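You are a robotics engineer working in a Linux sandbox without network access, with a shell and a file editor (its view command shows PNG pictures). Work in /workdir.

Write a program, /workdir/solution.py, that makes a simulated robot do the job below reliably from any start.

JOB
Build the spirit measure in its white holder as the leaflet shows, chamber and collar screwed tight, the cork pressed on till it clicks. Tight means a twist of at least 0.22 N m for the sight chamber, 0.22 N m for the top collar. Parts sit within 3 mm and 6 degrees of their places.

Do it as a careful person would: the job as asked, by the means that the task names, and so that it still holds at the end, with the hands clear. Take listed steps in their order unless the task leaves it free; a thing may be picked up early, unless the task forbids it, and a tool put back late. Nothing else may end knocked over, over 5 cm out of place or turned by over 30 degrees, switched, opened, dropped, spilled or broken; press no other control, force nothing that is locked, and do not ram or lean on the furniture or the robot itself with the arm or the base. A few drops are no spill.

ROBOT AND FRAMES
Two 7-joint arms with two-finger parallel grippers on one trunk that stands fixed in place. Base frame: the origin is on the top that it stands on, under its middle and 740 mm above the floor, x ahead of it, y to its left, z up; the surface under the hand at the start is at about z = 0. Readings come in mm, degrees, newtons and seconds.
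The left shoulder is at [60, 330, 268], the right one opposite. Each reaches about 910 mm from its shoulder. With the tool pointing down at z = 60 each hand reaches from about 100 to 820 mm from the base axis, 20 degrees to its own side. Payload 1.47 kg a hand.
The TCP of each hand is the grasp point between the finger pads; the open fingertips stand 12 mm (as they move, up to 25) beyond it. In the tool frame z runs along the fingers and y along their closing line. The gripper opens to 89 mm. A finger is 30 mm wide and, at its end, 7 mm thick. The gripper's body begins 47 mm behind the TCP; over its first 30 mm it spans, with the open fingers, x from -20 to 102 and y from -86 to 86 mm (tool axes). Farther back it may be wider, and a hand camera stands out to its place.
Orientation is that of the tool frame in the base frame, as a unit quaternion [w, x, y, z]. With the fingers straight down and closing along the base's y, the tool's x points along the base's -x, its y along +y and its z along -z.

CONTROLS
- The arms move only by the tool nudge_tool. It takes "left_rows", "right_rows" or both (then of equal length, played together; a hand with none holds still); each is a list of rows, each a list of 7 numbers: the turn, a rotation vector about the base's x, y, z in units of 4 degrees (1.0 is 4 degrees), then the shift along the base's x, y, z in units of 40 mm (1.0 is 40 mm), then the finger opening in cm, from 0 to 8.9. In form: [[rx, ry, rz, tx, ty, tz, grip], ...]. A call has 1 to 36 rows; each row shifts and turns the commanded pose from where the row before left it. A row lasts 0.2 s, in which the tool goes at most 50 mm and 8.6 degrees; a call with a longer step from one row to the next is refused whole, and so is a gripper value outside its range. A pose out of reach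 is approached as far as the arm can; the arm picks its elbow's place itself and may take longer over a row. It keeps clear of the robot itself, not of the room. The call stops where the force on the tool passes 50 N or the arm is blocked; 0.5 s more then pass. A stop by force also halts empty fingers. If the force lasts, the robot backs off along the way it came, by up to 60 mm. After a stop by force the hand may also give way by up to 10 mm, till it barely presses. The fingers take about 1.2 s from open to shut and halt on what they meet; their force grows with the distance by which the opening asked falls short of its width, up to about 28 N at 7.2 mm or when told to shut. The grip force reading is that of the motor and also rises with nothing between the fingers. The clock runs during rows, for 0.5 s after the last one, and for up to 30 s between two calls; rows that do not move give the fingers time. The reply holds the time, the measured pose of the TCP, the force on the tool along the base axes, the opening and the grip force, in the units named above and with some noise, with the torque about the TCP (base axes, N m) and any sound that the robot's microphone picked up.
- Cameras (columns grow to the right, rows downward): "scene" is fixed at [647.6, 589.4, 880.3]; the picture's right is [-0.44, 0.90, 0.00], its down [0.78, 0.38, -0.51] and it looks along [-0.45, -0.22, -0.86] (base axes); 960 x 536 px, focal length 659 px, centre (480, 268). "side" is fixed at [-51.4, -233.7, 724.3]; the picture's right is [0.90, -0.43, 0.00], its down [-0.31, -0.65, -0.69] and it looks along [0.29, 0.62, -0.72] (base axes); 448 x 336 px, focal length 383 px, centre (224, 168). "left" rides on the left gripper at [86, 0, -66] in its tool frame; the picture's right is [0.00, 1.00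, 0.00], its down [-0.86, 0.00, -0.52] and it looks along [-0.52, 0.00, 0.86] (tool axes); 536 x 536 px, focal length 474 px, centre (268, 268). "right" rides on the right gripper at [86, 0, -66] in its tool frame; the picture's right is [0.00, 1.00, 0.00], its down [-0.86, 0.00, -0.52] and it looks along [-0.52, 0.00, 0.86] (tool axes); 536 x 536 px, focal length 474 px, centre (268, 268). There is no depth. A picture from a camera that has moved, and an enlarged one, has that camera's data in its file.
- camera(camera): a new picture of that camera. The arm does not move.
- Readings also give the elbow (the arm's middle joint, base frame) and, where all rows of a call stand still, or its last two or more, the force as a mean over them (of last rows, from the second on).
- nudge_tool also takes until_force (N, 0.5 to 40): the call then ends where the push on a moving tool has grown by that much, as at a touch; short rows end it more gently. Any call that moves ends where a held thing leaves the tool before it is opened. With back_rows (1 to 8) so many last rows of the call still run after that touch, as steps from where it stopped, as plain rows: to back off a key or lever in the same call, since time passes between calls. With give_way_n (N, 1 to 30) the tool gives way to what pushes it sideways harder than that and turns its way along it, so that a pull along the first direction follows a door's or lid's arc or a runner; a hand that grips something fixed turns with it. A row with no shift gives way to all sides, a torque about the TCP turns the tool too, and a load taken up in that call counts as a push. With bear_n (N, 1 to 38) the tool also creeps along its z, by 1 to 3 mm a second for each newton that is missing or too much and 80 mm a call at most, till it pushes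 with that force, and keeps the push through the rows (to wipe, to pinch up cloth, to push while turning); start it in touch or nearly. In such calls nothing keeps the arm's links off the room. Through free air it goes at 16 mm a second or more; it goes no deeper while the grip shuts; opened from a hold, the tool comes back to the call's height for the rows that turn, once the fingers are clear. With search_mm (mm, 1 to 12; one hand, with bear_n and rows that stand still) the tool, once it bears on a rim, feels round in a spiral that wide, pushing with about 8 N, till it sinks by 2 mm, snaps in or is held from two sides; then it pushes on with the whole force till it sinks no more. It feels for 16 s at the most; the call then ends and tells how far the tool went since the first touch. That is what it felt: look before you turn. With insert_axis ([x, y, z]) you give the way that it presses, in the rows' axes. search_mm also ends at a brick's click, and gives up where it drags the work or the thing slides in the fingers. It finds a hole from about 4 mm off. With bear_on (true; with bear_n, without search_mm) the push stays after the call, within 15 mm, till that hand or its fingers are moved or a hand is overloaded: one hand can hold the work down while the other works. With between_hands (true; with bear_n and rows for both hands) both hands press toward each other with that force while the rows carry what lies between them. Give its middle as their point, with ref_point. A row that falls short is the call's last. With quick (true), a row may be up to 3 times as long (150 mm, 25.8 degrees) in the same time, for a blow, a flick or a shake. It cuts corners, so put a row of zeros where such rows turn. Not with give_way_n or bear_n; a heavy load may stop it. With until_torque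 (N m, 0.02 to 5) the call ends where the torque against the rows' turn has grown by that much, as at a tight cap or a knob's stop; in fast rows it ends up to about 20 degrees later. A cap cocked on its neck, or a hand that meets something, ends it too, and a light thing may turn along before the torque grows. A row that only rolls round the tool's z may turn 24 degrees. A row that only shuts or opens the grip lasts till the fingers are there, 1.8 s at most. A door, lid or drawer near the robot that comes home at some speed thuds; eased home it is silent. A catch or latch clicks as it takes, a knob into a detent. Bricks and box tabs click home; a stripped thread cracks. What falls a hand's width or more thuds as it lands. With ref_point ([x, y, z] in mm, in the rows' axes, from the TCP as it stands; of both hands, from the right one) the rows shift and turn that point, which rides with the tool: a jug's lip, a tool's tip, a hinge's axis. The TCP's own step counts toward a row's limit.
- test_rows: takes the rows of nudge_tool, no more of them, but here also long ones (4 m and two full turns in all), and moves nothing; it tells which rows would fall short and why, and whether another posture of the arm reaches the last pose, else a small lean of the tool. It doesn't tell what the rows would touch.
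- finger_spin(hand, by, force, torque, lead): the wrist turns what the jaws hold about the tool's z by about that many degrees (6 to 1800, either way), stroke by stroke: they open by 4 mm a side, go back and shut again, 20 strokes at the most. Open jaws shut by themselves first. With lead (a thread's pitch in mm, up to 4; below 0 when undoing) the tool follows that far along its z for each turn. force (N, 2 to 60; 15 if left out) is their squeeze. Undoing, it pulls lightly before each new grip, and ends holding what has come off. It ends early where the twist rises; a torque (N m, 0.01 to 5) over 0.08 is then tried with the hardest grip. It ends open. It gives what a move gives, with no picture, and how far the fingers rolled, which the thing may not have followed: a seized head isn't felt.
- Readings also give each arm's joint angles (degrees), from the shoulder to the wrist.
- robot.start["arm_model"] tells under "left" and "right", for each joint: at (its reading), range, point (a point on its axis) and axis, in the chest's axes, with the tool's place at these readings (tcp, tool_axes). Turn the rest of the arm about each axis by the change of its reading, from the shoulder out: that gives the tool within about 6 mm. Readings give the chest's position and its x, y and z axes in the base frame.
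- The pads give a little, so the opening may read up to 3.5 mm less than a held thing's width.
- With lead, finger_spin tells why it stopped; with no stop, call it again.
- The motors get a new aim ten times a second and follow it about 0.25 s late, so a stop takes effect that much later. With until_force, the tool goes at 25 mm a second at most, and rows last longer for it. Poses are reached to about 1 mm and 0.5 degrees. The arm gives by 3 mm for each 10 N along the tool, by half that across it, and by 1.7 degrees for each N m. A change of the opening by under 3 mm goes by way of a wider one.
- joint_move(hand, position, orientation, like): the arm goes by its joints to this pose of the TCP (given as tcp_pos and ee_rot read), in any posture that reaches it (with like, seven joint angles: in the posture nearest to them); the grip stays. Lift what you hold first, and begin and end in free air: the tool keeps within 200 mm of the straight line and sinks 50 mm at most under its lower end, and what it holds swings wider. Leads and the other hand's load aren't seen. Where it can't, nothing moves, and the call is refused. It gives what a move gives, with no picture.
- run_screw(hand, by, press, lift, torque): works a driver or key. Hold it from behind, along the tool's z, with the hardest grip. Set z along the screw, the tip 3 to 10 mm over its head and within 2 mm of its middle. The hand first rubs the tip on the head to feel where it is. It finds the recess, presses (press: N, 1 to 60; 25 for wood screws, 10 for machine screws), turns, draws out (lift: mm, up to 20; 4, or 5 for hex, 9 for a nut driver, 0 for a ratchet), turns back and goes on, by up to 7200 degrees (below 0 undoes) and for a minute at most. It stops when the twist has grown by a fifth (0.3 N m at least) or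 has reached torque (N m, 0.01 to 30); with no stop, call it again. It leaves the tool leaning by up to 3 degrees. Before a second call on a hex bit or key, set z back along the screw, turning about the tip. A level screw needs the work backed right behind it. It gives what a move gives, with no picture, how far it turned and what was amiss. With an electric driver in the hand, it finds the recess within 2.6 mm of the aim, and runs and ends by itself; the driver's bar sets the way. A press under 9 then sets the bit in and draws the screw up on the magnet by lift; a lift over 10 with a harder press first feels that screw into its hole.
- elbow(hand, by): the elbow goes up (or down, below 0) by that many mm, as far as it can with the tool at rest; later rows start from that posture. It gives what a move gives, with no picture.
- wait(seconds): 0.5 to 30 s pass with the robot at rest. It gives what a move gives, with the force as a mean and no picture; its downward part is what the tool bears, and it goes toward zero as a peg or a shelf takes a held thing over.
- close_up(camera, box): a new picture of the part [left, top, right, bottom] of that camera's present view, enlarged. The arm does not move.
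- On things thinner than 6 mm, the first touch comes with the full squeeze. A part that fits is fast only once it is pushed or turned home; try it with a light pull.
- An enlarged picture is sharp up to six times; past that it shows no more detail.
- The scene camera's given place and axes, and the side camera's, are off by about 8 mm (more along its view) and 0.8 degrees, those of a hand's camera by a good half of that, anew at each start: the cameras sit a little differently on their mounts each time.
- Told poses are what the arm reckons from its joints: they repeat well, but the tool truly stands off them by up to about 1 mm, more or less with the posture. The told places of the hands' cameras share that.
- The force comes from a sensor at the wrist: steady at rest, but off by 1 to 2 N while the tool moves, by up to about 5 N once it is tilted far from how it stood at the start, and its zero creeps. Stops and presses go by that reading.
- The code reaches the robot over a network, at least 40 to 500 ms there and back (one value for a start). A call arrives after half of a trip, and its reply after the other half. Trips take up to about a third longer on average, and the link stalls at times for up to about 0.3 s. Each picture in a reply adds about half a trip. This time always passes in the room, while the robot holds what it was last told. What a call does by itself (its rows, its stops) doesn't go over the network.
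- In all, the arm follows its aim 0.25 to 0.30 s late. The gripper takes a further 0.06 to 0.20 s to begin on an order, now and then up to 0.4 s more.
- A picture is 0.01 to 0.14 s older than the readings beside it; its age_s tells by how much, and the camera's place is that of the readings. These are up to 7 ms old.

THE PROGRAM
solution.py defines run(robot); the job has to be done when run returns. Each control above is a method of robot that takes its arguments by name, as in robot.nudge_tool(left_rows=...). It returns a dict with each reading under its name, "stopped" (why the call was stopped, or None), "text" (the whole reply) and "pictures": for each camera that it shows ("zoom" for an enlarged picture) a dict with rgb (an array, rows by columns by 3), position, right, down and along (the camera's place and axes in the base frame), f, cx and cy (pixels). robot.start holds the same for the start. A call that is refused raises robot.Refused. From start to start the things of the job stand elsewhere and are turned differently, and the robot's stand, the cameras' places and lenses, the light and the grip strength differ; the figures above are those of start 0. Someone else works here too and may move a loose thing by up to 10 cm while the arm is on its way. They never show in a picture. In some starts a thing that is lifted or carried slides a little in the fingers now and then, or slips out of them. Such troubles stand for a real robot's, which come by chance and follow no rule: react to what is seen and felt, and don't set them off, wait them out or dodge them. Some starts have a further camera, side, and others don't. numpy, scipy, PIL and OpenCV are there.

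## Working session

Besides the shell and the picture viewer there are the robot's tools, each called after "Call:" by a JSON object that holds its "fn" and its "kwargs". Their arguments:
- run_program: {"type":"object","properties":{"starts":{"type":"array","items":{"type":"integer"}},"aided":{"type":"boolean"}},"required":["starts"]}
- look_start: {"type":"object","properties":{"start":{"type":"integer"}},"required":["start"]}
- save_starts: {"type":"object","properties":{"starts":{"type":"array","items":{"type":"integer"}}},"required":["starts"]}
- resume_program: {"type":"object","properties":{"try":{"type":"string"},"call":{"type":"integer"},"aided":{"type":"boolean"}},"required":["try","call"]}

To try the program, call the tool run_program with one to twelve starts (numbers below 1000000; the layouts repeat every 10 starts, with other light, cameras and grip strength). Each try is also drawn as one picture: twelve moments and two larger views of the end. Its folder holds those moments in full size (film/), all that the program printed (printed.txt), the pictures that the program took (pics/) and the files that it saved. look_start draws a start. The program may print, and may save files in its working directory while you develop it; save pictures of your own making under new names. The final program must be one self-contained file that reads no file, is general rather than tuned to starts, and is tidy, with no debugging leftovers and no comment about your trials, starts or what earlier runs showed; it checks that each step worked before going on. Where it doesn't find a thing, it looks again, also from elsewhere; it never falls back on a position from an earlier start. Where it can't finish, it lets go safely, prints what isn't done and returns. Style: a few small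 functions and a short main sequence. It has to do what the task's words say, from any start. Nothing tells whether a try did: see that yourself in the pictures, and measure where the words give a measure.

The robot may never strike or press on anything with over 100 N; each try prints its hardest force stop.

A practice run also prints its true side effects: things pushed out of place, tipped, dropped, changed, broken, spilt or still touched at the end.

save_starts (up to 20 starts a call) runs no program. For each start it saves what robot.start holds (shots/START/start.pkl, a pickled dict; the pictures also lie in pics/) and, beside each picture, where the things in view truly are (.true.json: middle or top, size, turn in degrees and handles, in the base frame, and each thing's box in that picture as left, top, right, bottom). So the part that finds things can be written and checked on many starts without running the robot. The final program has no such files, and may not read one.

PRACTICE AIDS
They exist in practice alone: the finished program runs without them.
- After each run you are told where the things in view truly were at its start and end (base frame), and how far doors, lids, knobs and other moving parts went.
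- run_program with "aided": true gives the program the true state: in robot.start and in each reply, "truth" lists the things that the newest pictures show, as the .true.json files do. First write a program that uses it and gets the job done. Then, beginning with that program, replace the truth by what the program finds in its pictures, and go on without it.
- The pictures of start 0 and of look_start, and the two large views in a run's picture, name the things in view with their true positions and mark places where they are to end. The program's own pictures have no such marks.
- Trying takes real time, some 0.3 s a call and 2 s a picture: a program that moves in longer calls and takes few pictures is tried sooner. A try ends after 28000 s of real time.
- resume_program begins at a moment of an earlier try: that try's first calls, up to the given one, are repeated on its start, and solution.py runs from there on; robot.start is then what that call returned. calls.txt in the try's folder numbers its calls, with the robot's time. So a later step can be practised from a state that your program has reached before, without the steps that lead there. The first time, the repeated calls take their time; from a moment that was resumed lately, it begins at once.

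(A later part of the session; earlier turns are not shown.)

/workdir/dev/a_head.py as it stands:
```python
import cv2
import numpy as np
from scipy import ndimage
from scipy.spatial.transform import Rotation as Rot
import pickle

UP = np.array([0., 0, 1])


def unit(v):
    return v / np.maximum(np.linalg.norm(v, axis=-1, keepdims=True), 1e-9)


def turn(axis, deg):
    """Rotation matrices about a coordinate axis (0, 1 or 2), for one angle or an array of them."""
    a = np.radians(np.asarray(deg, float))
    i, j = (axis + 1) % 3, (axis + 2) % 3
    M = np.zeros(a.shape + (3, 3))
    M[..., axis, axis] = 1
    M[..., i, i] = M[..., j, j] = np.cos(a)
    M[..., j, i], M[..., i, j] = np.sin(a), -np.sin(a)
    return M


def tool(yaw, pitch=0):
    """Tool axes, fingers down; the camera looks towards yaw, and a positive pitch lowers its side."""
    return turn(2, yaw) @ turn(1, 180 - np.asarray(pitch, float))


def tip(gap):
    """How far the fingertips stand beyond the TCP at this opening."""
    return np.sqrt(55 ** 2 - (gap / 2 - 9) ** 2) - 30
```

```bash
cd /workdir; for x in "250 size.ring" "254 valve.body" "257 sight.chamber"; do set -- $x; echo "== $1"; grep -aE "^INJECT |SEARCH $2|FIT inspect.* $2" runs/068_start$1/log.txt | sed 's/inspect\[[^]]*\]//' | awk -v n="$2" '$0 ~ "^INJECT " n {on=1} on' | cut -c1-150 | head -24; done
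```

```text
== 250
INJECT size ring path 0.33 [363.3 365.5 121.2]
  SEARCH size ring [(0.46, 362, 352, 0), (0.21, 366, 332, 0), (0.16, 374, 368, 0), (0.11, 350, 368, 0)]
  FIT  size ring v138 m=0.19 p=[360.7 355.5   6.6] d=[-1.3  3.5  6.6] lean=21.1 yaw=-150 ERR=[ -9.    3.6 -10.3] tilt=90
  FIT  size ring v140 m=0.25 p=[362.9 359.6   2.9] d=[ 2.1  4.1 -3.7] lean=42.8 yaw=-150 ERR=[ -8.4   6.7 -15. ] tilt=90
  FIT  size ring v142 m=0.17 p=[362.8 331.8   7.7] d=[-3.2 -0.2  7.7] lean=25.4 yaw=-15 ERR=[ -2.8 -19.2  -9.3] tilt=90
  FIT  size ring v144 m=0.16 p=[362.7 331.8   8. ] d=[-0.1 -0.   0.2] lean=25.6 yaw=-15 ERR=[ -2.9 -19.2  -9.1] tilt=90
  FIT  size ring v146 m=0.13 p=[373.8 364.9  -3.7] d=[-0.2 -3.1 -3.7] lean=10.8 yaw=-0 ERR=[  6.1  14.9 -20.3] tilt=90
  FIT  size ring v148 m=0.15 p=[371.1 367.6  17.9] d=[-2.7  2.6 21.5] lean=20.2 yaw=-90 ERR=[ 4.  14.9  1. ] tilt=90
  FIT  size ring v150 m=0.19 p=[342.8 364.   28.1] d=[-7.2 -4.  28.1] lean=25.0 yaw=15 ERR=[-22.9  13.2  11.1] tilt=90
  FIT  size ring v152 m=0.16 p=[346.4 357.7  22.4] d=[-1.  -3.1 -3. ] lean=16.7 yaw=-150 ERR=[-23.1   6.2   5.6] tilt=90
  FIT  size ring v154 m=0.16 p=[273.5 369.2  28.5] d=[1.1 0.8 3.1] lean=29.2 yaw=29 ERR=[-92.7  20.2  11.3] tilt=90
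  SEARCH size ring [(0.47, 368, 354, 19), (0.26, 366, 334, 19), (0.16, 354, 370, 19), (0.09, 346, 362, 19)]
  FIT  size ring v158 m=0.20 p=[359.4 355.2   7.1] d=[-7.4  0.  -0.3] lean=13.3 yaw=120 ERR=[-9.4  5.2 -9.5] tilt=90
  FIT  size ring v160 m=0.23 p=[362.7 349.6  19.6] d=[ 3.3 -5.6 12.5] lean=57.5 yaw=14 ERR=[-1.1  0.4  0.5] tilt=90
  FIT  size ring v162 m=0.14 p=[365.9 338.3  10. ] d=[1.  3.2 2.6] lean=17.3 yaw=-150 ERR=[ -3.4 -13.8  -6.8] tilt=90
  FIT  size ring v164 m=0.17 p=[363.  334.3  19.5] d=[-2.9 -4.1  9.5] lean=27.9 yaw=136 ERR=[ -6.3 -14.5   2.4] tilt=90
  FIT  size ring v166 m=0.16 p=[353.3 371.5  11.1] d=[-2.3  1.9  3.7] lean=22.0 yaw=165 ERR=[-16.5  21.4  -5.8] tilt=90
  FIT  size ring v168 m=0.19 p=[356.9 365.    9.5] d=[ 3.6 -6.5 -1.5] lean=54.6 yaw=165 ERR=[-15.4  15.   -9.3] tilt=90
  FIT  size ring v170 m=0.16 p=[341.  367.9  24.5] d=[-6.6  5.5 -0.9] lean=19.9 yaw=-75 ERR=[-26.8  15.1   7.6] tilt=90
  FIT  size ring v172 m=0.15 p=[343.  334.8  14.7] d=[ -3.8 -12.4   7.3] lean=28.5 yaw=45 ERR=[-23.3 -14.2  -2.5] tilt=90
  SEARCH size ring [(0.46, 362, 352, 0), (0.22, 366, 332, 0), (0.15, 366, 372, 0), (0.09, 346, 360, 19)]
  FIT  size ring v176 m=0.30 p=[364.9 350.9  11.7] d=[ 2.9 -1.1 11.7] lean=23.9 yaw=-150 ERR=[-5.3 -0.2 -5.3] tilt=90
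  FIT  size ring v178 m=0.31 p=[365.8 351.2  13.6] d=[0.9 0.3 1.9] lean=24.5 yaw=-150 ERR=[-4.5  0.1 -3.4] tilt=90
  FIT  size ring v180 m=0.14 p=[364.5 333.4   7.3] d=[-1.5  1.4  7.3] lean=18.1 yaw=-90 ERR=[ -3.7 -19.3  -9.5] tilt=90
== 254
INJECT valve body path 0.51 [189.4 277.2  70.8]
  SEARCH valve body [(0.51, 264, 314, 103), (0.47, 244, 308, 0), (0.47, 272, 294, 116), (0.46, 250, 330, 0)]
  FIT  valve body v29 m=0.21 p=[265.7 331.1  44.7] d=[12.3 42.6 10.6] lean=117.6 yaw=-168 ERR=[ -2.  -10.3   9.8] tilt=113
  FIT  valve body v31 m=0.22 p=[245.7 318.6  38.7] d=[-20.  -12.5  -6. ] lean=125.0 yaw=76 ERR=[ -5.2 -10.3  -3.8] tilt=113
  FIT  valve body v33 m=0.22 p=[239.8 297.   13.2] d=[ -4.2 -11.   13.2] lean=75.6 yaw=-133 ERR=[-21.3   9.9   5.8] tilt=113
  FIT  valve body v35 m=0.25 p=[267.8 308.5  29.3] d=[28.  11.5 16.1] lean=101.6 yaw=-79 ERR=[-27.  -16.4   1.5] tilt=113
  FIT  valve body v37 m=0.24 p=[266.3 299.   -1. ] d=[ -5.7 -20.4 -45.5] lean=8.9 yaw=75 ERR=[  4.8 -11.4   8. ] tilt=113
  FIT  valve body v39 m=0.26 p=[265.4 297.7  -3.3] d=[-0.9 -1.4 -2.4] lean=8.7 yaw=75 ERR=[  4.5 -11.3   5.3] tilt=113
  FIT  valve body v41 m=0.25 p=[287.1 326.4  26.9] d=[37.1 -3.6 26.9] lean=101.0 yaw=96 ERR=[-9.8 19.1  4.4] tilt=113
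  FIT  valve body v43 m=0.26 p=[294.2 328.1  55.5] d=[30.2 -3.9 37.5] lean=115.6 yaw=9 ERR=[ 2.9 14.4 15.8] tilt=113
  FIT  valve body v45 m=0.22 p=[311.  308.2  33.9] d=[ 31.   23.7 -22.7] lean=78.9 yaw=98 ERR=[14.  -3.9 19. ] tilt=113
  SEARCH valve body [(0.26, 312, 348, 103), (0.25, 264, 298, 0), (0.24, 370, 194, 0), (0.23, 272, 312, 0)]
  FIT  valve body v53 m=0.24 p=[310.7 367.1  44. ] d=[ 2.3 -8.3  9.9] lean=121.9 yaw=2 ERR=[53.6 28.1  8.2] tilt=113
  FIT  valve body v55 m=0.27 p=[307.2 365.1  33.4] d=[ -3.6  -2.  -10.6] lean=122.5 yaw=32 ERR=[48.2 28.9 -7.2] tilt=113
  FIT  valve body v57 m=0.25 p=[266.7 298.9   4.8] d=[ 2.7  0.9 -1.2] lean=1.0 yaw=0 ERR=[  6.2 -14.6  13.8] tilt=113
  FIT  valve body v59 m=0.26 p=[266.2 325.1  32.2] d=[-0.5 26.2 27.5] lean=121.6 yaw=-8 ERR=[ 10.6 -14.5  -1.1] tilt=113
  FIT  valve body v61 m=0.26 p=[362.4 187.3   4.4] d=[-7.6 -6.7  4.4] lean=7.2 yaw=94 ERR=[  98.2 -118.4   12.8] tilt=113
  FIT  valve body v63 m=0.27 p=[363.3 187.9   4.4] d=[ 0.9  0.5 -0. ] lean=6.1 yaw=94 ERR=[  98.7 -118.2   13. ] tilt=113
  FIT  valve body v65 m=0.19 p=[272.6 292.   53.1] d=[  0.6 -20.   35.1] lean=111.0 yaw=-172 ERR=[-4.5  4.9 21.4] tilt=113
  FIT  valve body v67 m=0.21 p=[267.3 338.4   8.1] d=[13.3 12.4  8.1] lean=1.8 yaw=-69 ERR=[ 2.6 17.5 16.9] tilt=113
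  FIT  valve body v69 m=0.22 p=[298.3 331.7  25. ] d=[ -3.7 -40.3   7. ] lean=71.9 yaw=166 ERR=[30.7 47.2 12.3] tilt=113
  SEARCH valve body [(0.51, 270, 308, 103), (0.49, 256, 326, 0), (0.47, 242, 306, 0), (0.46, 264, 330, 0)]
  FIT  valve body v75 m=0.20 p=[261.9 307.7   2.2] d=[  2.4  25.2 -31.9] lean=1.9 yaw=-91 ERR=[ -4.4 -13.2  11.1] tilt=113
  FIT  valve body v77 m=0.23 p=[268.9 303.3  -3.2] d=[ 7.  -4.4 -5.5] lean=5.3 yaw=-178 ERR=[-6.7 -9.4  5.1] tilt=113
== 257
INJECT sight chamber board [270.1 596.1  74.3]
  SEARCH sight chamber [(0.59, 296, 566, 90), (0.5, 292, 532, 90), (0.49, 308, 558, 90), (0.46, 286, 560, 90)]
  FIT  sight chamber v125 m=0.22 p=[265.3 572.9  27.1] d=[ 0.1 -4.   7.9] lean=103.9 yaw=163 ERR=[  5.3  14.8 -10. ] tilt=90
  FIT  sight chamber v127 m=0.24 p=[316.7 559.    6.6] d=[ 51.4 -13.9 -20.5] lean=54.5 yaw=-178 ERR=[-1.9 16.7 -2.6] tilt=90
  FIT  sight chamber v129 m=0.17 p=[263.  559.9  25.2] d=[-33.2  60.4   6. ] lean=96.0 yaw=161 ERR=[ 2.9 -1.2 -7.4] tilt=90
  FIT  sight chamber v131 m=0.21 p=[276.3 492.9  35. ] d=[ 13.3 -67.1   9.8] lean=97.7 yaw=-104 ERR=[ -6.8 -24.6   1.4] tilt=90
  FIT  sight chamber v133 m=0.20 p=[334.5 549.4  39.1] d=[ 58.7 -14.1   1.9] lean=91.3 yaw=-21 ERR=[10.6 11.4  9.3] tilt=90
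  FIT  sight chamber v135 m=0.26 p=[279.9 565.5  66.2] d=[-54.6  16.1  27. ] lean=118.6 yaw=170 ERR=[16.8  8.  20.9] tilt=90
  FIT  sight chamber v137 m=0.27 p=[291.5 584.5  27.5] d=[-27.   21.7  -9.7] lean=83.0 yaw=-111 ERR=[-13.1   3.2   2.6] tilt=90
  FIT  sight chamber v139 m=0.14 p=[303.4 495.3  36. ] d=[-0.7 -0.3 -1.2] lean=89.5 yaw=99 ERR=[  6.4 -21.1   7.3] tilt=90
  FIT  sight chamber v141 m=0.16 p=[295.4 520.7  20.7] d=[-1.4 -0.1  1.5] lean=89.4 yaw=117 ERR=[-11.9   1.   -7.9] tilt=90
  SEARCH sight chamber [(0.31, 308, 562, 90), (0.28, 272, 572, 90), (0.24, 286, 532, 90), (0.24, 288, 560, 90)]
  FIT  sight chamber v149 m=0.35 p=[288.  536.   29.3] d=[ 12.2 -31.5  -7.9] lean=92.1 yaw=-111 ERR=[ 4.6 18.9 -0.9] tilt=90
  FIT  sight chamber v151 m=0.35 p=[287.9 536.   29.3] d=[-0.1  0.  -0.1] lean=92.0 yaw=-111 ERR=[ 4.5 18.9 -1. ] tilt=90
  FIT  sight chamber v153 m=0.23 p=[292.8 586.6  30.8] d=[51.6  3.7  1.6] lean=86.5 yaw=-124 ERR=[-17.9   8.2   3.9] tilt=90
  FIT  sight chamber v155 m=0.24 p=[287.5 588.6  37.4] d=[-5.3  2.   6.6] lean=82.7 yaw=-120 ERR=[-18.3   7.8  12.7] tilt=90
  FIT  sight chamber v157 m=0.19 p=[287.1 517.2   0.1] d=[  2.5  17.8 -19.1] lean=8.6 yaw=0 ERR=[ -6.1 -27.9   4.7] tilt=90
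  FIT  sight chamber v159 m=0.20 p=[327.4 541.8  50.7] d=[40.3 24.6 50.6] lean=122.4 yaw=-15 ERR=[ 7.7 -0.5  3.5] tilt=90
  FIT  sight chamber v161 m=0.20 p=[259.6 571.3  33.1] d=[ 3.8  5.7 -4.1] lean=85.8 yaw=-13 ERR=[ 0.5 12.9  6.6] tilt=90
  FIT  sight chamber v163 m=0.18 p=[279.3 492.2  37. ] d=[-13.4  -3.1  -0.2] lean=90.1 yaw=-109 ERR=[ -1.4 -25.7   7.9] tilt=90
  FIT  sight chamber v165 m=0.18 p=[269.2 562.6  17. ] d=[-0.2 -1.4 -2.2] lean=88.8 yaw=-27 ERR=[  7.7  -2.5 -11.3] tilt=90
  SEARCH sight chamber [(0.6, 296, 566, 90), (0.49, 306, 556, 90), (0.49, 294, 544, 90), (0.46, 282, 566, 90)]
  FIT  sight chamber v177 m=0.19 p=[326.4 557.3  21.1] d=[ 61.2 -19.6   1.9] lean=93.5 yaw=-15 ERR=[  1.5  15.8 -10. ] tilt=90
  FIT  sight chamber v179 m=0.24 p=[326.5 554.2  30.6] d=[ 0.1 -3.1  9.6] lean=110.1 yaw=-15 ERR=[  3.7  12.7 -10.1] tilt=90
```

```bash
cd /workdir && cat tools/mk.sh && ls old src && md5sum old/final_v10.py solution.py
```

```text
#!/bin/bash
# mk.sh [extra files]: development build; mk.sh final: the clean program
cd /workdir
if [ "$1" = final ]; then cat src/[a-j]_*.py > solution.py; else cat src/[a-j]_*.py src/x_dev.py "$@" > solution.py; fi
python3 -m py_compile solution.py && python3 -m pyflakes solution.py 2>/dev/null | head
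old:
final_v10.py
src_v1
src_v10
src_v11
src_v2
src_v3
src_v4
src_v5
src_v6
src_v7
src_v8
src_v9
x_phys.py
y1.py
y2.py

src:
a_head.py
b_shapes.py
c_arm.py
d_room.py
e_hand.py
f_eye.py
g_find.py
h_look.py
i_grip.py
j_build.py
x_dev.py
y_resume.py
48492f4d6f7e5c6c203b6ebc42e37d3c  old/final_v10.py
fe6e40bd7443d8cb5a9fa9a3918c27ad  solution.py
```

```bash
cd /workdir && tools/mk.sh final; wc -l solution.py; awk 'length>120' solution.py | wc -l; diff solution.py old/final_v10.py | head -80; grep -n -i -E "inject|truth|debug|open\(|pickle|savez|imwrite" solution.py | head
```

```text
1415 solution.py
0
382c382
<     such a leaflet: it rises from its front edge only, and its sides are walls.
---
>     such a leaflet: it rises from its front edge only, and is given a wide berth at its sides.
398d397
<         self.beside = distance_to(~flat | tall) - distance_to(flat & ~tall)
402,403c401,402
<         z, at = P[..., 2], cell(P)
<         gap = np.max([(z - 1.4 * self.inland[at]) / 1.72, .8 * self.beside[at], z - 275], 0)
---
>         z = P[..., 2]
>         gap = np.maximum((z - 1.4 * self.inland[cell(P)]) / 1.72, z - 275)
```

```bash
cd /workdir && cat src/a_head.py src/b_shapes.py src/g_find.py
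```

```text
"""Builds the spirit measure in its holder with the left arm and its hand camera. Lengths in mm, angles in degrees."""
from contextlib import suppress
from dataclasses import dataclass, field, replace
from itertools import product

import cv2
import numpy as np
from scipy import ndimage
from scipy.spatial import cKDTree
from scipy.spatial.transform import Rotation as Rot

UP = np.array([0., 0, 1])
PLATE, BOARD, STUB = 6, 10, 18  # heights of the holder's plate or the mat, the drying board, and its stubs or blocks
MAST = 85  # the radius of the robot's mast at its foot
TIGHT = .3  # N m
SURE, LIKELY = .5, .37  # shares of a thing's edges that a picture has to show
ATTEMPTS = 20
norm = np.linalg.norm


class Trouble(Exception):
    """A step did not go as it should."""


class NoWay(Trouble):
    """The arm cannot get to a pose."""


SETBACKS = Trouble, ValueError  # the latter where a picture or a plan leaves nothing to compute with


def unit(v):
    return v / np.maximum(norm(v, axis=-1, keepdims=True), 1e-9)


def turn(axis, deg):
    """Rotation matrices about a coordinate axis (0, 1 or 2), for one angle or an array of them."""
    a = np.radians(np.asarray(deg, float))
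    i, j = (axis + 1) % 3, (axis + 2) % 3
    M = np.zeros(a.shape + (3, 3))
    M[..., axis, axis] = 1
    M[..., i, i] = M[..., j, j] = np.cos(a)
    M[..., j, i], M[..., i, j] = np.sin(a), -np.sin(a)
    return M


def spin(vector):
    return Rot.from_rotvec(vector, degrees=True).as_matrix()


def heading(v):
    return np.degrees(np.arctan2(v[1], v[0]))


def lean(R):
    """The angle between a frame's z and the vertical."""
    return np.degrees(np.arccos(np.clip(R[..., 2, 2], -1, 1)))


def grid(*axes):
    return np.stack(np.meshgrid(*axes, indexing='ij'), -1).reshape(-1, len(axes)).astype(float)


def short(have, want):
    """A cost that grows from 0 to 1 as a margin shrinks from what is wanted to nothing."""
    return np.maximum(0, 1 - have / want) ** 2


# ---------------------------------------------------------------- the things of the job

class Shape:
    """A solid made of an outline of (radius, height) turned about z, and of boxes between two corners.

    Bands are painted circles, sheer is how much of the ground's colour shows in it from afar, and rolls are turns
    about z in which it looks much the same.
    """

    def __init__(self, outline=(), boxes=(), bands=(), sheer=.08, rolls=(0,)):
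        self.outline, self.boxes = np.reshape(outline, (-1, 2)), np.sort(np.reshape(boxes, (-1, 2, 3)), 1)
        self.circles, self.sheer, self.rolls = np.vstack([self.outline, np.reshape(bands, (-1, 2))]), sheer, rolls
        self.section = np.zeros((300, 100), np.uint8)
        if len(outline):
            cv2.fillPoly(self.section, [np.round((self.outline + [0, 2]) * 4).astype(np.int32)], 1)
            self.section = cv2.erode(self.section, np.ones((3, 3)))
        self.rims = Shape.edges(self, np.array([300., 0, 0]), 2)[0]
        P = grid(*(np.arange(a + .6, b, 2.1) for a, b in zip(self.rims.min(0), self.rims.max(0))))
        self.cloud = np.random.default_rng(0).permutation(P[Shape.inside(self, P)])
        self.middle, self.height = self.cloud.mean(0) * UP, self.rims[:, 2].max()
        self.size = 2 * norm(self.rims - self.middle, axis=1).max()

    def inside(self, P):
        r, z = np.minimum(np.hypot(P[..., 0], P[..., 1]) * 4 + .5, 99), np.clip(P[..., 2] * 4 + 8.5, 0, 299)
        hit = self.section[z.astype(int), r.astype(int)] > 0
        for low, high in self.boxes:
            hit |= np.all((P > low + .2) & (P < high - .2), -1)
        return hit

    def edges(self, eye, pace):
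        """Points on the rims, creases and side contours as seen from eye, and the edges' directions there."""
        P, T, lines = [], [], []
        for r, z in self.circles[self.circles[:, 0] > 0]:
            ring = turn(2, np.linspace(0, 360, int(6.3 * r / pace) + 3, endpoint=False))
            P.append(r * ring[..., 0] + z * UP)
            T.append(ring[..., 1])
        for (r, z), (r2, z2) in zip(self.outline[:-1], self.outline[1:]):
            if z2 - z > 2.5 and r > 0:
                aside = np.degrees(np.arccos(np.clip((r + (r2 - r) / (z2 - z) * (eye[2] - z)) / norm(eye[:2]), -1, 1)))
                sides = turn(2, heading(eye) + aside * np.array([1, -1]))[..., 0]
                lines += [(r * u + z * UP, r2 * u + z2 * UP) for u in sides]
        for box, axis, i, j in product(self.boxes, range(3), (0, 1), (0, 1)):
            lines += [[box[np.roll([k, i, j], axis), [0, 1, 2]] for k in (0, 1)]] * (2 if len(self.outline) else 1)
        for a, b in lines:
            n = int(norm(b - a) / pace) + 1
            P.append(a + (np.arange(n)[:, None] + .5) / n * (b - a))
            T.append(np.tile(unit(b - a), (n, 1)))
        return np.vstack(P), np.vstack(T)


class Coil(Shape):
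    """A spring of round wire with flat end turns."""

    def __init__(self, radius, wire, turns, height):
        self.radius, self.wire = radius, wire
        self.turns, self.rise = (0, .6, turns - .6, turns), (wire, wire, height - wire, height - wire)
        inner, outer = radius - wire, radius + wire
        super().__init__([(inner, 0), (outer, 0), (outer, height), (inner, height)], (), (), .3, range(0, 360, 60))

    def inside(self, P):
        t = np.arctan2(P[..., 1:2], P[..., :1]) / (2 * np.pi) + np.arange(self.turns[-1] + 1)
        above = np.abs(P[..., 2:] - np.interp(t, self.turns, self.rise, -9, -9)).min(-1)
        return np.hypot(norm(P[..., :2], axis=-1) - self.radius, above) < self.wire - .1

    def edges(self, eye, pace):
        """The wire's contours, set closer on the end turns, which alone tell one turn from the next."""
        step, last = pace / (6.3 * self.radius), self.turns[-1] - 1
        t = np.r_[0:1:step / 2, 1:last:step * 1.5, last:last + 1:step / 2]
        P = self.radius * turn(2, 360 * t)[..., 0] + np.interp(t, self.turns, self.rise)[:, None] * UP
        T = unit(np.gradient(P, axis=0))
        side = self.wire * unit(np.cross(T, eye - P))
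        return np.vstack([P + side, P - side]), np.vstack([T, T])


@dataclass
class Hold:
    """A way to grip a part: across this width, between two heights on it, and so far aside of its axis.

    A leaning tool has the part near its fingers' lower edge or, to reach farther, near their upper edge (-1).
    On a part that lies close to something the fingers can slide along its axis, or take it by its ends instead.
    """

    width: float
    low: float
    high: float
    squeeze: float = 8
    aside: float = 0
    edge: int = 1
    slide: float = 0
    ends: bool = False

    @property
    def opening(self):
        return self.width + (5.5 if self.aside else 15)


@dataclass(eq=False)
class Thing:
    """A shape with its foot at p and the axes R, and what the job needs to know of it."""

    name: str
    shape: Shape
    tint: tuple = ()  # mean lightness, redness and greenness against the table's, and the spread of the lightness
    rests: tuple = ()  # the tilts and rolls in which it can lie, besides upright
    holds: tuple = (Hold(0, 0, 0),)
    seat: float = 0  # the height of its foot when built in
    base: 'Thing' = None  # what it goes onto or into
    fixing: str = ''
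    p: np.ndarray = None
    R: np.ndarray = field(default_factory=lambda: np.eye(3))
    squash: np.ndarray = field(default_factory=lambda: np.ones(3))

    def __post_init__(self):
        self.hold, self.snags, self.loose = self.holds[0], 0, self.fixing in ('thread', 'click')

    def world(self, P):
        return P * self.squash @ self.R.T + self.p

    def local(self, P):
        return (P - self.p) @ self.R / self.squash

    @property
    def middle(self):
        return self.world(self.shape.middle)

    @property
    def standing(self):
        return lean(self.R) < 55

    @property
    def floor(self):
        return self.world(self.shape.rims)[:, 2].min()

    @property
    def top(self):
        return self.world(self.shape.rims)[:, 2].max()


def washer(outer, inner, height, bevel):
    return Shape([(inner + bevel, 0), (outer - .4, 0), (outer, .4), (outer, height - .4), (outer - .4, height),
                  (inner + bevel, height), (inner, height - bevel), (inner, bevel)])


def make_holder():
    half = [[(5.1, 13, 6), (29.8, 33.8, 18.9)], [(-29.8, 13, 6), (-5.1, 33.8, 18.9)],
            [(13.1, 5.1, 6), (29.8, 13, 18.9)], [(-11.5, 49.5, 0), (11.5, 71.7, 3.2)]]
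    whole = [[(-39.5, -49.5, 0), (39.5, 49.5, 6)], [(-29.8, -13, 6), (-13.1, 13, 18.9)]]
    boxes = np.vstack([whole, half, np.multiply(half, [1, -1, 1])])
    return Thing('holder', Shape(boxes=boxes, rolls=(0, 180)), (.15, .13, 0, .15))


def make_parts(holder):
    """The parts in the leaflet's order."""
    shape = Shape([(0, 0), (11, 0), (12, 1), (12, 14), (10.8, 14), (10.8, 27), (19, 30), (19, 40), (14.4, 40),
                   (14.4, 58.4), (12.8, 60), (9.8, 60), (8.6, 58.8), (8.6, 45), (0, 45)],
                  [[(-3.2, -38.8, 0), (3.2, 38.8, 7.2)], [(0, -3.2, 0), (31.8, 3.2, 7.2)]], rolls=(0, 90, 180, 270))
    rests = [(76, 180), (103, 40), (103, -40), (109, 0), (116, 90), (116, -90)]
    body = Thing('valve body', shape, (-.2, .09, -.02, .28), rests, [Hold(28.8, 40, 60)], 6, holder)

    shape = Coil(6.5, 1, 6.85, 26)
    spring = Thing('spring', shape, (-.41, .07, -.01, .27), [(90, 0)], [Hold(15, 15, 26, 4)], 52, body)

    shape = Shape([(0, 0), (3, 0), (4, 1.2), (4, 20), (9, 20), (9, 31.2), (2.9, 33), (2.9, 48.5), (1.8, 50), (0, 50)])
    plunger = Thing('plunger', shape, (-.02, .16, 0, .15), [(90, 0)], [Hold(18, 20, 31, 4)], 58, spring)

    shape = Shape([(15.1, 0), (19.1, 0), (19.1, 50), (14.4, 50), (14.4, 66.4), (12.8, 68), (10.5, 68), (10.5, 46),
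                   (15.1, 46)], bands=[(19.2, 2), (19.2, 3.6), (19.2, 45), (19.2, 46.6)], sheer=.5)
    rests = [(90, 0), (180, 0)]
    chamber = Thing('sight chamber', shape, (-.19, .07, .01, .15), rests, [Hold(38.2, 28, 50)], 52, body, 'thread')

    shape, holds = washer(19.6, 15.05, 6, .8), [Hold(39.2, -7.3, 6, 1.4), Hold(4.5, -1, 6, 4.5, 17.3)]
    lower_seal = Thing('lower seal', shape, (-.56, 1, -.31, .14), [(20, 0)], holds, 46, body, 'rubber')
    upper_seal = Thing('upper seal', shape, lower_seal.tint, lower_seal.rests, holds, 102, chamber, 'rubber')

    shape = Shape([(15.5, 0), (20, 0), (20, 19), (19, 20), (7, 20), (7, 52), (5.5, 54), (0, 54), (0, 16), (15.5, 16)])
    rests, holds = [(90, 0), (112, 0)], [Hold(40, 1.5, 19), Hold(14, 35, 54, edge=-1)]
    collar = Thing('top collar', shape, (-.82, .1, -.01, .2), rests, holds, 108, chamber, 'thread')

    shape = washer(22, 7.6, 11, 1)
    ring = Thing('size ring', shape, (-.28, -.6, .03, .18), [(20, 0)], [Hold(44, 0, 11, 6)], 128, collar)

    shape, rests = Shape([(7.5, 0), (13, 0), (10.85, 26), (7.5, 26)]), [(95, 0), (180, 0)]
    cork = Thing('cork', shape, (-.47, .44, .02, .31), rests, [Hold(25.3, 1.5, 26)], 139.4, collar, 'click')
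    return [body, spring, plunger, lower_seal, chamber, upper_seal, collar, ring, cork]

# ---------------------------------------------------------------- finding things on the table

class Overview:
    """A wide view from above, sorted into bare table, colours against the table's, edges by direction, and changes."""

    def __init__(self, view, earlier, table):
        self.view, self.tint = view, view.shades @ TINTS - table
        shades, near = view.shades - np.median(view.shades - earlier, (0, 1)), np.ones((5, 5))
        self.changed = np.maximum(shades - cv2.dilate(earlier, near), cv2.erode(earlier, near) - shades).max(2) > .06
        smooth, (gx, gy) = cv2.GaussianBlur(self.tint, (0, 0), 1.2), view.slopes
        alike = (norm(smooth[..., 1:], axis=2) < .04) & ((gx ** 2 + gy ** 2).mean(2) < .016 ** 2)
        self.tint[..., 0] -= np.median(smooth[alike, 0]) if alike.sum() > 20000 else 0
        patches = ndimage.label(alike & (np.abs(self.tint[..., 0] + .12) < .48))[0]
        self.bare = (np.bincount(patches.ravel()) > 6000)[patches] & (patches > 0)
        self.open = np.ones(alike.shape, np.uint8)
        for finger in view.fingers:
            rims = view.project(finger.world(finger.shape.rims)).astype(np.int32)
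            cv2.fillConvexPoly(self.open, cv2.convexHull(rims), 0)
        self.open = cv2.erode(self.open, np.ones((15, 15)), borderValue=0) > 0
        ridges = []
        for nx, ny, _ in turn(2, np.arange(0, 180, 15))[..., 1].astype(np.float32):
            e = np.maximum(((gx * nx + gy * ny) ** 2 - 2 * (gy * nx - gx * ny) ** 2).sum(2), 0) + 1e-9
            ridges.append(cv2.GaussianBlur(e / (e + .03 ** 2) * np.sqrt(e / cv2.dilate(e, np.ones((5, 5)))), (0, 0), 1))
        self.ridges = np.int8((ridges - cv2.GaussianBlur(np.mean(ridges, 0), (0, 0), 4)) * self.open * 100)

    def erase(self, thing):
        """Takes a known thing's edges, and all of it that stands above a plate's height, out of the search."""
        solid, shown = thing.world(thing.shape.cloud), np.zeros(self.open.shape, np.uint8)
        shown.flat[self.pixels(np.vstack([self.view.outline([thing], (), 1)[0], solid[solid[:, 2] > PLATE + 1]]))] = 1
        shown = cv2.dilate(shown, np.ones((5, 5))) > 0
        self.ridges[:, shown] = 0
        self.changed[shown] &= not thing.base

    def pixels(self, spots, P=np.zeros((1, 3))):
        """Flat indices of the pixels that show the points P about each of the spots."""
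        view, side = self.view, len(self.open)
        axes = view.axes @ spin(view.mount[3:])
        x, y, z = np.float32((spots - view.eye) @ axes).T[..., None] + np.float32(P @ axes).T[:, None]
        column, row = (np.clip(k * (view.f / z) + side / 2, 0, side - 1).astype(np.int32) for k in (x, y))
        return row * side + column


class Survey:
    """Charts of the table made from several overviews, and a search for things in them."""

    def __init__(self, pairs, base):
        near = CELLS[np.abs(norm(CELLS - base * [1, 1, 0] - [20, 0, 0], axis=2) - 110) < 20]
        shades = [sample(view.shades, view.project(near)[None])[0, view.shows(view.project(near))] for view, _ in pairs]
        self.views, self.known = [Overview(*pair, np.median(np.vstack(shades) @ TINTS, 0)) for pair in pairs], []
        self.chart()

    def learn(self, *things):
        self.known += things
        for view, thing in product(self.views, things):
            view.erase(thing)

    def chart(self):
        self.bare, mat, wood = np.zeros((3, *CELLS.shape[:2]), bool)
        for view in self.views:
            at = view.pixels(CELLS.reshape(-1, 3)).reshape(mat.shape)
            seen, (light, red, green) = view.open.take(at), view.tint.reshape(-1, 3).T.take(at, 1)
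            self.bare |= seen & view.bare.take(at)
            mat |= seen & (green > .25) & (red < .2)
            wood |= seen & (red > .4) & (light > -.35)
        self.mat, self.wood = (broad(ndimage.binary_closing(patch, iterations=5), 56) for patch in (mat, wood))

    def showing(self, spots, P):
        """Each view, the spots that it shows, and its pixels of the points P about them."""
        for view in self.views:
            seen = view.open.take(view.pixels(spots, P.mean(0)[None]))[:, 0]
            yield view, seen, view.pixels(spots[seen], P)

    def colours(self, spots, P):
        """Mean lightness, redness and greenness at the points P about each spot, and the spread of the lightness."""
        total, count = np.zeros((len(spots), 4)), np.full((len(spots), 1), .001)
        for view, seen, at in self.showing(spots, P):
            tint = view.tint.reshape(-1, 3).take(at, 0)
            total[seen] += np.c_[tint.mean(1), tint[..., 0].std(1)]
            count[seen] += 1
        return total / count

    def edginess(self, spots, P, T):
        total, count = np.zeros(len(spots)), np.full(len(spots), .4)
        for view, seen, at in self.showing(spots, P):
            way = np.round(heading((T @ view.view.axes).T) / 15).astype(np.int32) % 12
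            total[seen] += view.ridges.take(at + way * view.open.size).mean(1) / 100
            count[seen] += 1
        return total / count

    def change(self, spots, P):
        """The share of the points P about each spot that look otherwise than in an earlier survey."""
        total, count = np.zeros(len(spots)), np.full(len(spots), .001)
        for view, seen, at in self.showing(spots, P):
            total[seen] += view.changed.take(at).mean(1)
            count[seen] += 1
        return total / count

    def spots(self, thing):
        """Points where a thing may rest, on the table or on something low, and whether it is level around them."""
        level, raised = self.bare | self.mat | self.wood, np.where(self.wood, BOARD, PLATE * self.mat)
        free, studded = ~self.bare & (norm(CELLS, axis=2) > MAST), self.wood.copy()
        for other in self.known:
            level |= footprint(other, 6)
            if not other.base:
                raised[footprint(other, 2)], studded[footprint(other, 2)] = PLATE, True
            elif other.fixing != 'rubber' or thing.fixing == 'rubber':
                free &= ~footprint(other, 4)
        free &= distance_to(level) < thing.shape.size / 2
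        return np.vstack([(CELLS + raised[..., None] * UP)[free], CELLS[free & studded] + STUB * UP]), level

    def search(self, thing):
        """The places where a thing seems to rest, best first, each with its likeliest poses there."""
        def likeness(P, T, bulk):
            off_colour = norm((self.colours(spots, bulk) - tints) / allowed, axis=1)
            return hint + self.edginess(spots, P, T) - .01 * off_colour ** 2
        (spots, level), (_, red, _, mottle), found = self.spots(thing), np.abs(thing.tint), []
        around = (thing.shape.size / 2 + 8) * turn(2, np.arange(0, 360, 15))[..., 0]
        tints = thing.tint + thing.shape.sheer * self.colours(spots, around) * [0, 1, 1, 0]
        allowed = .16, .04 + .15 * red, .02 + .08 * red, .06 + .2 * mottle
        _, _, P, T, bulk, _ = next(attitudes(thing))
        hint = .2 * level[cell(spots[:, None] + around)].mean(1) + .3 * self.change(spots, bulk)
        keep = np.argsort(self.bare[cell(spots[:, None] + bulk / 2)].mean(1) - likeness(P, T, bulk))[:2000]
        spots, hint, tints = spots[keep], hint[keep], tints[keep]
        for tilt, R, P, T, bulk, foot in attitudes(thing):
            score = likeness(P, T, bulk) - .3 * self.bare[cell(spots[:, None] + bulk)].mean(1) - .03 * (tilt > 0)
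            for _ in range(4):
                spot = spots[score.argmax()]
                found.append((score.max(), spot, spot + foot, R))
                score[norm(spots - spot, axis=1) < 20] = -9
        return gather(found)


def attitudes(thing):
    """For each way that a thing can rest on a spot: its tilt, axes, edges, their directions, its bulk and its foot."""
    shape, eye = thing.shape, np.array([1., 0, 480])
    for tilt, roll in [(0, 0), *thing.rests]:
        model = Thing('', shape, R=turn(1, tilt) @ turn(2, roll), p=np.zeros(3))
        model.p = -UP * model.floor - model.middle * [1, 1, 0]
        P, T = Shape.edges(shape, model.local(eye), 1)
        P, T = model.world(P), T @ model.R.T
        keep = np.random.default_rng(0).permutation(np.flatnonzero(np.abs(T[:, 2]) < .7))[:600]
        keep = keep[unhidden(P[keep], eye, [model])][:int(shape.size / 2) + 45]
        ways = max(24, int(shape.size / 2)) if len(shape.boxes) or tilt % 180 else 1
        for Q in turn(2, np.linspace(0, 360, ways, endpoint=False)):
            yield tilt, Q @ model.R, P[keep] @ Q.T, T[keep] @ Q.T, model.world(shape.cloud[:40]) @ Q.T, Q @ model.p


def gather(found):
    """Groups scored poses by place, and keeps at each place a few that differ in their axis or their height."""
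    places = []
    for score, spot, p, R in sorted(found, key=lambda entry: -entry[0]):
        poses = next((poses for at, _, poses in places if norm(at - spot) < 20), None)
        if poses is None:
            places.append((spot, score, [(p, R)]))
        elif len(poses) < 5 and all(R[:, 2] @ Q[:, 2] < .95 or abs(p[2] - q[2]) > 5 for q, Q in poses):
            poses.append((p, R))
    return places
```

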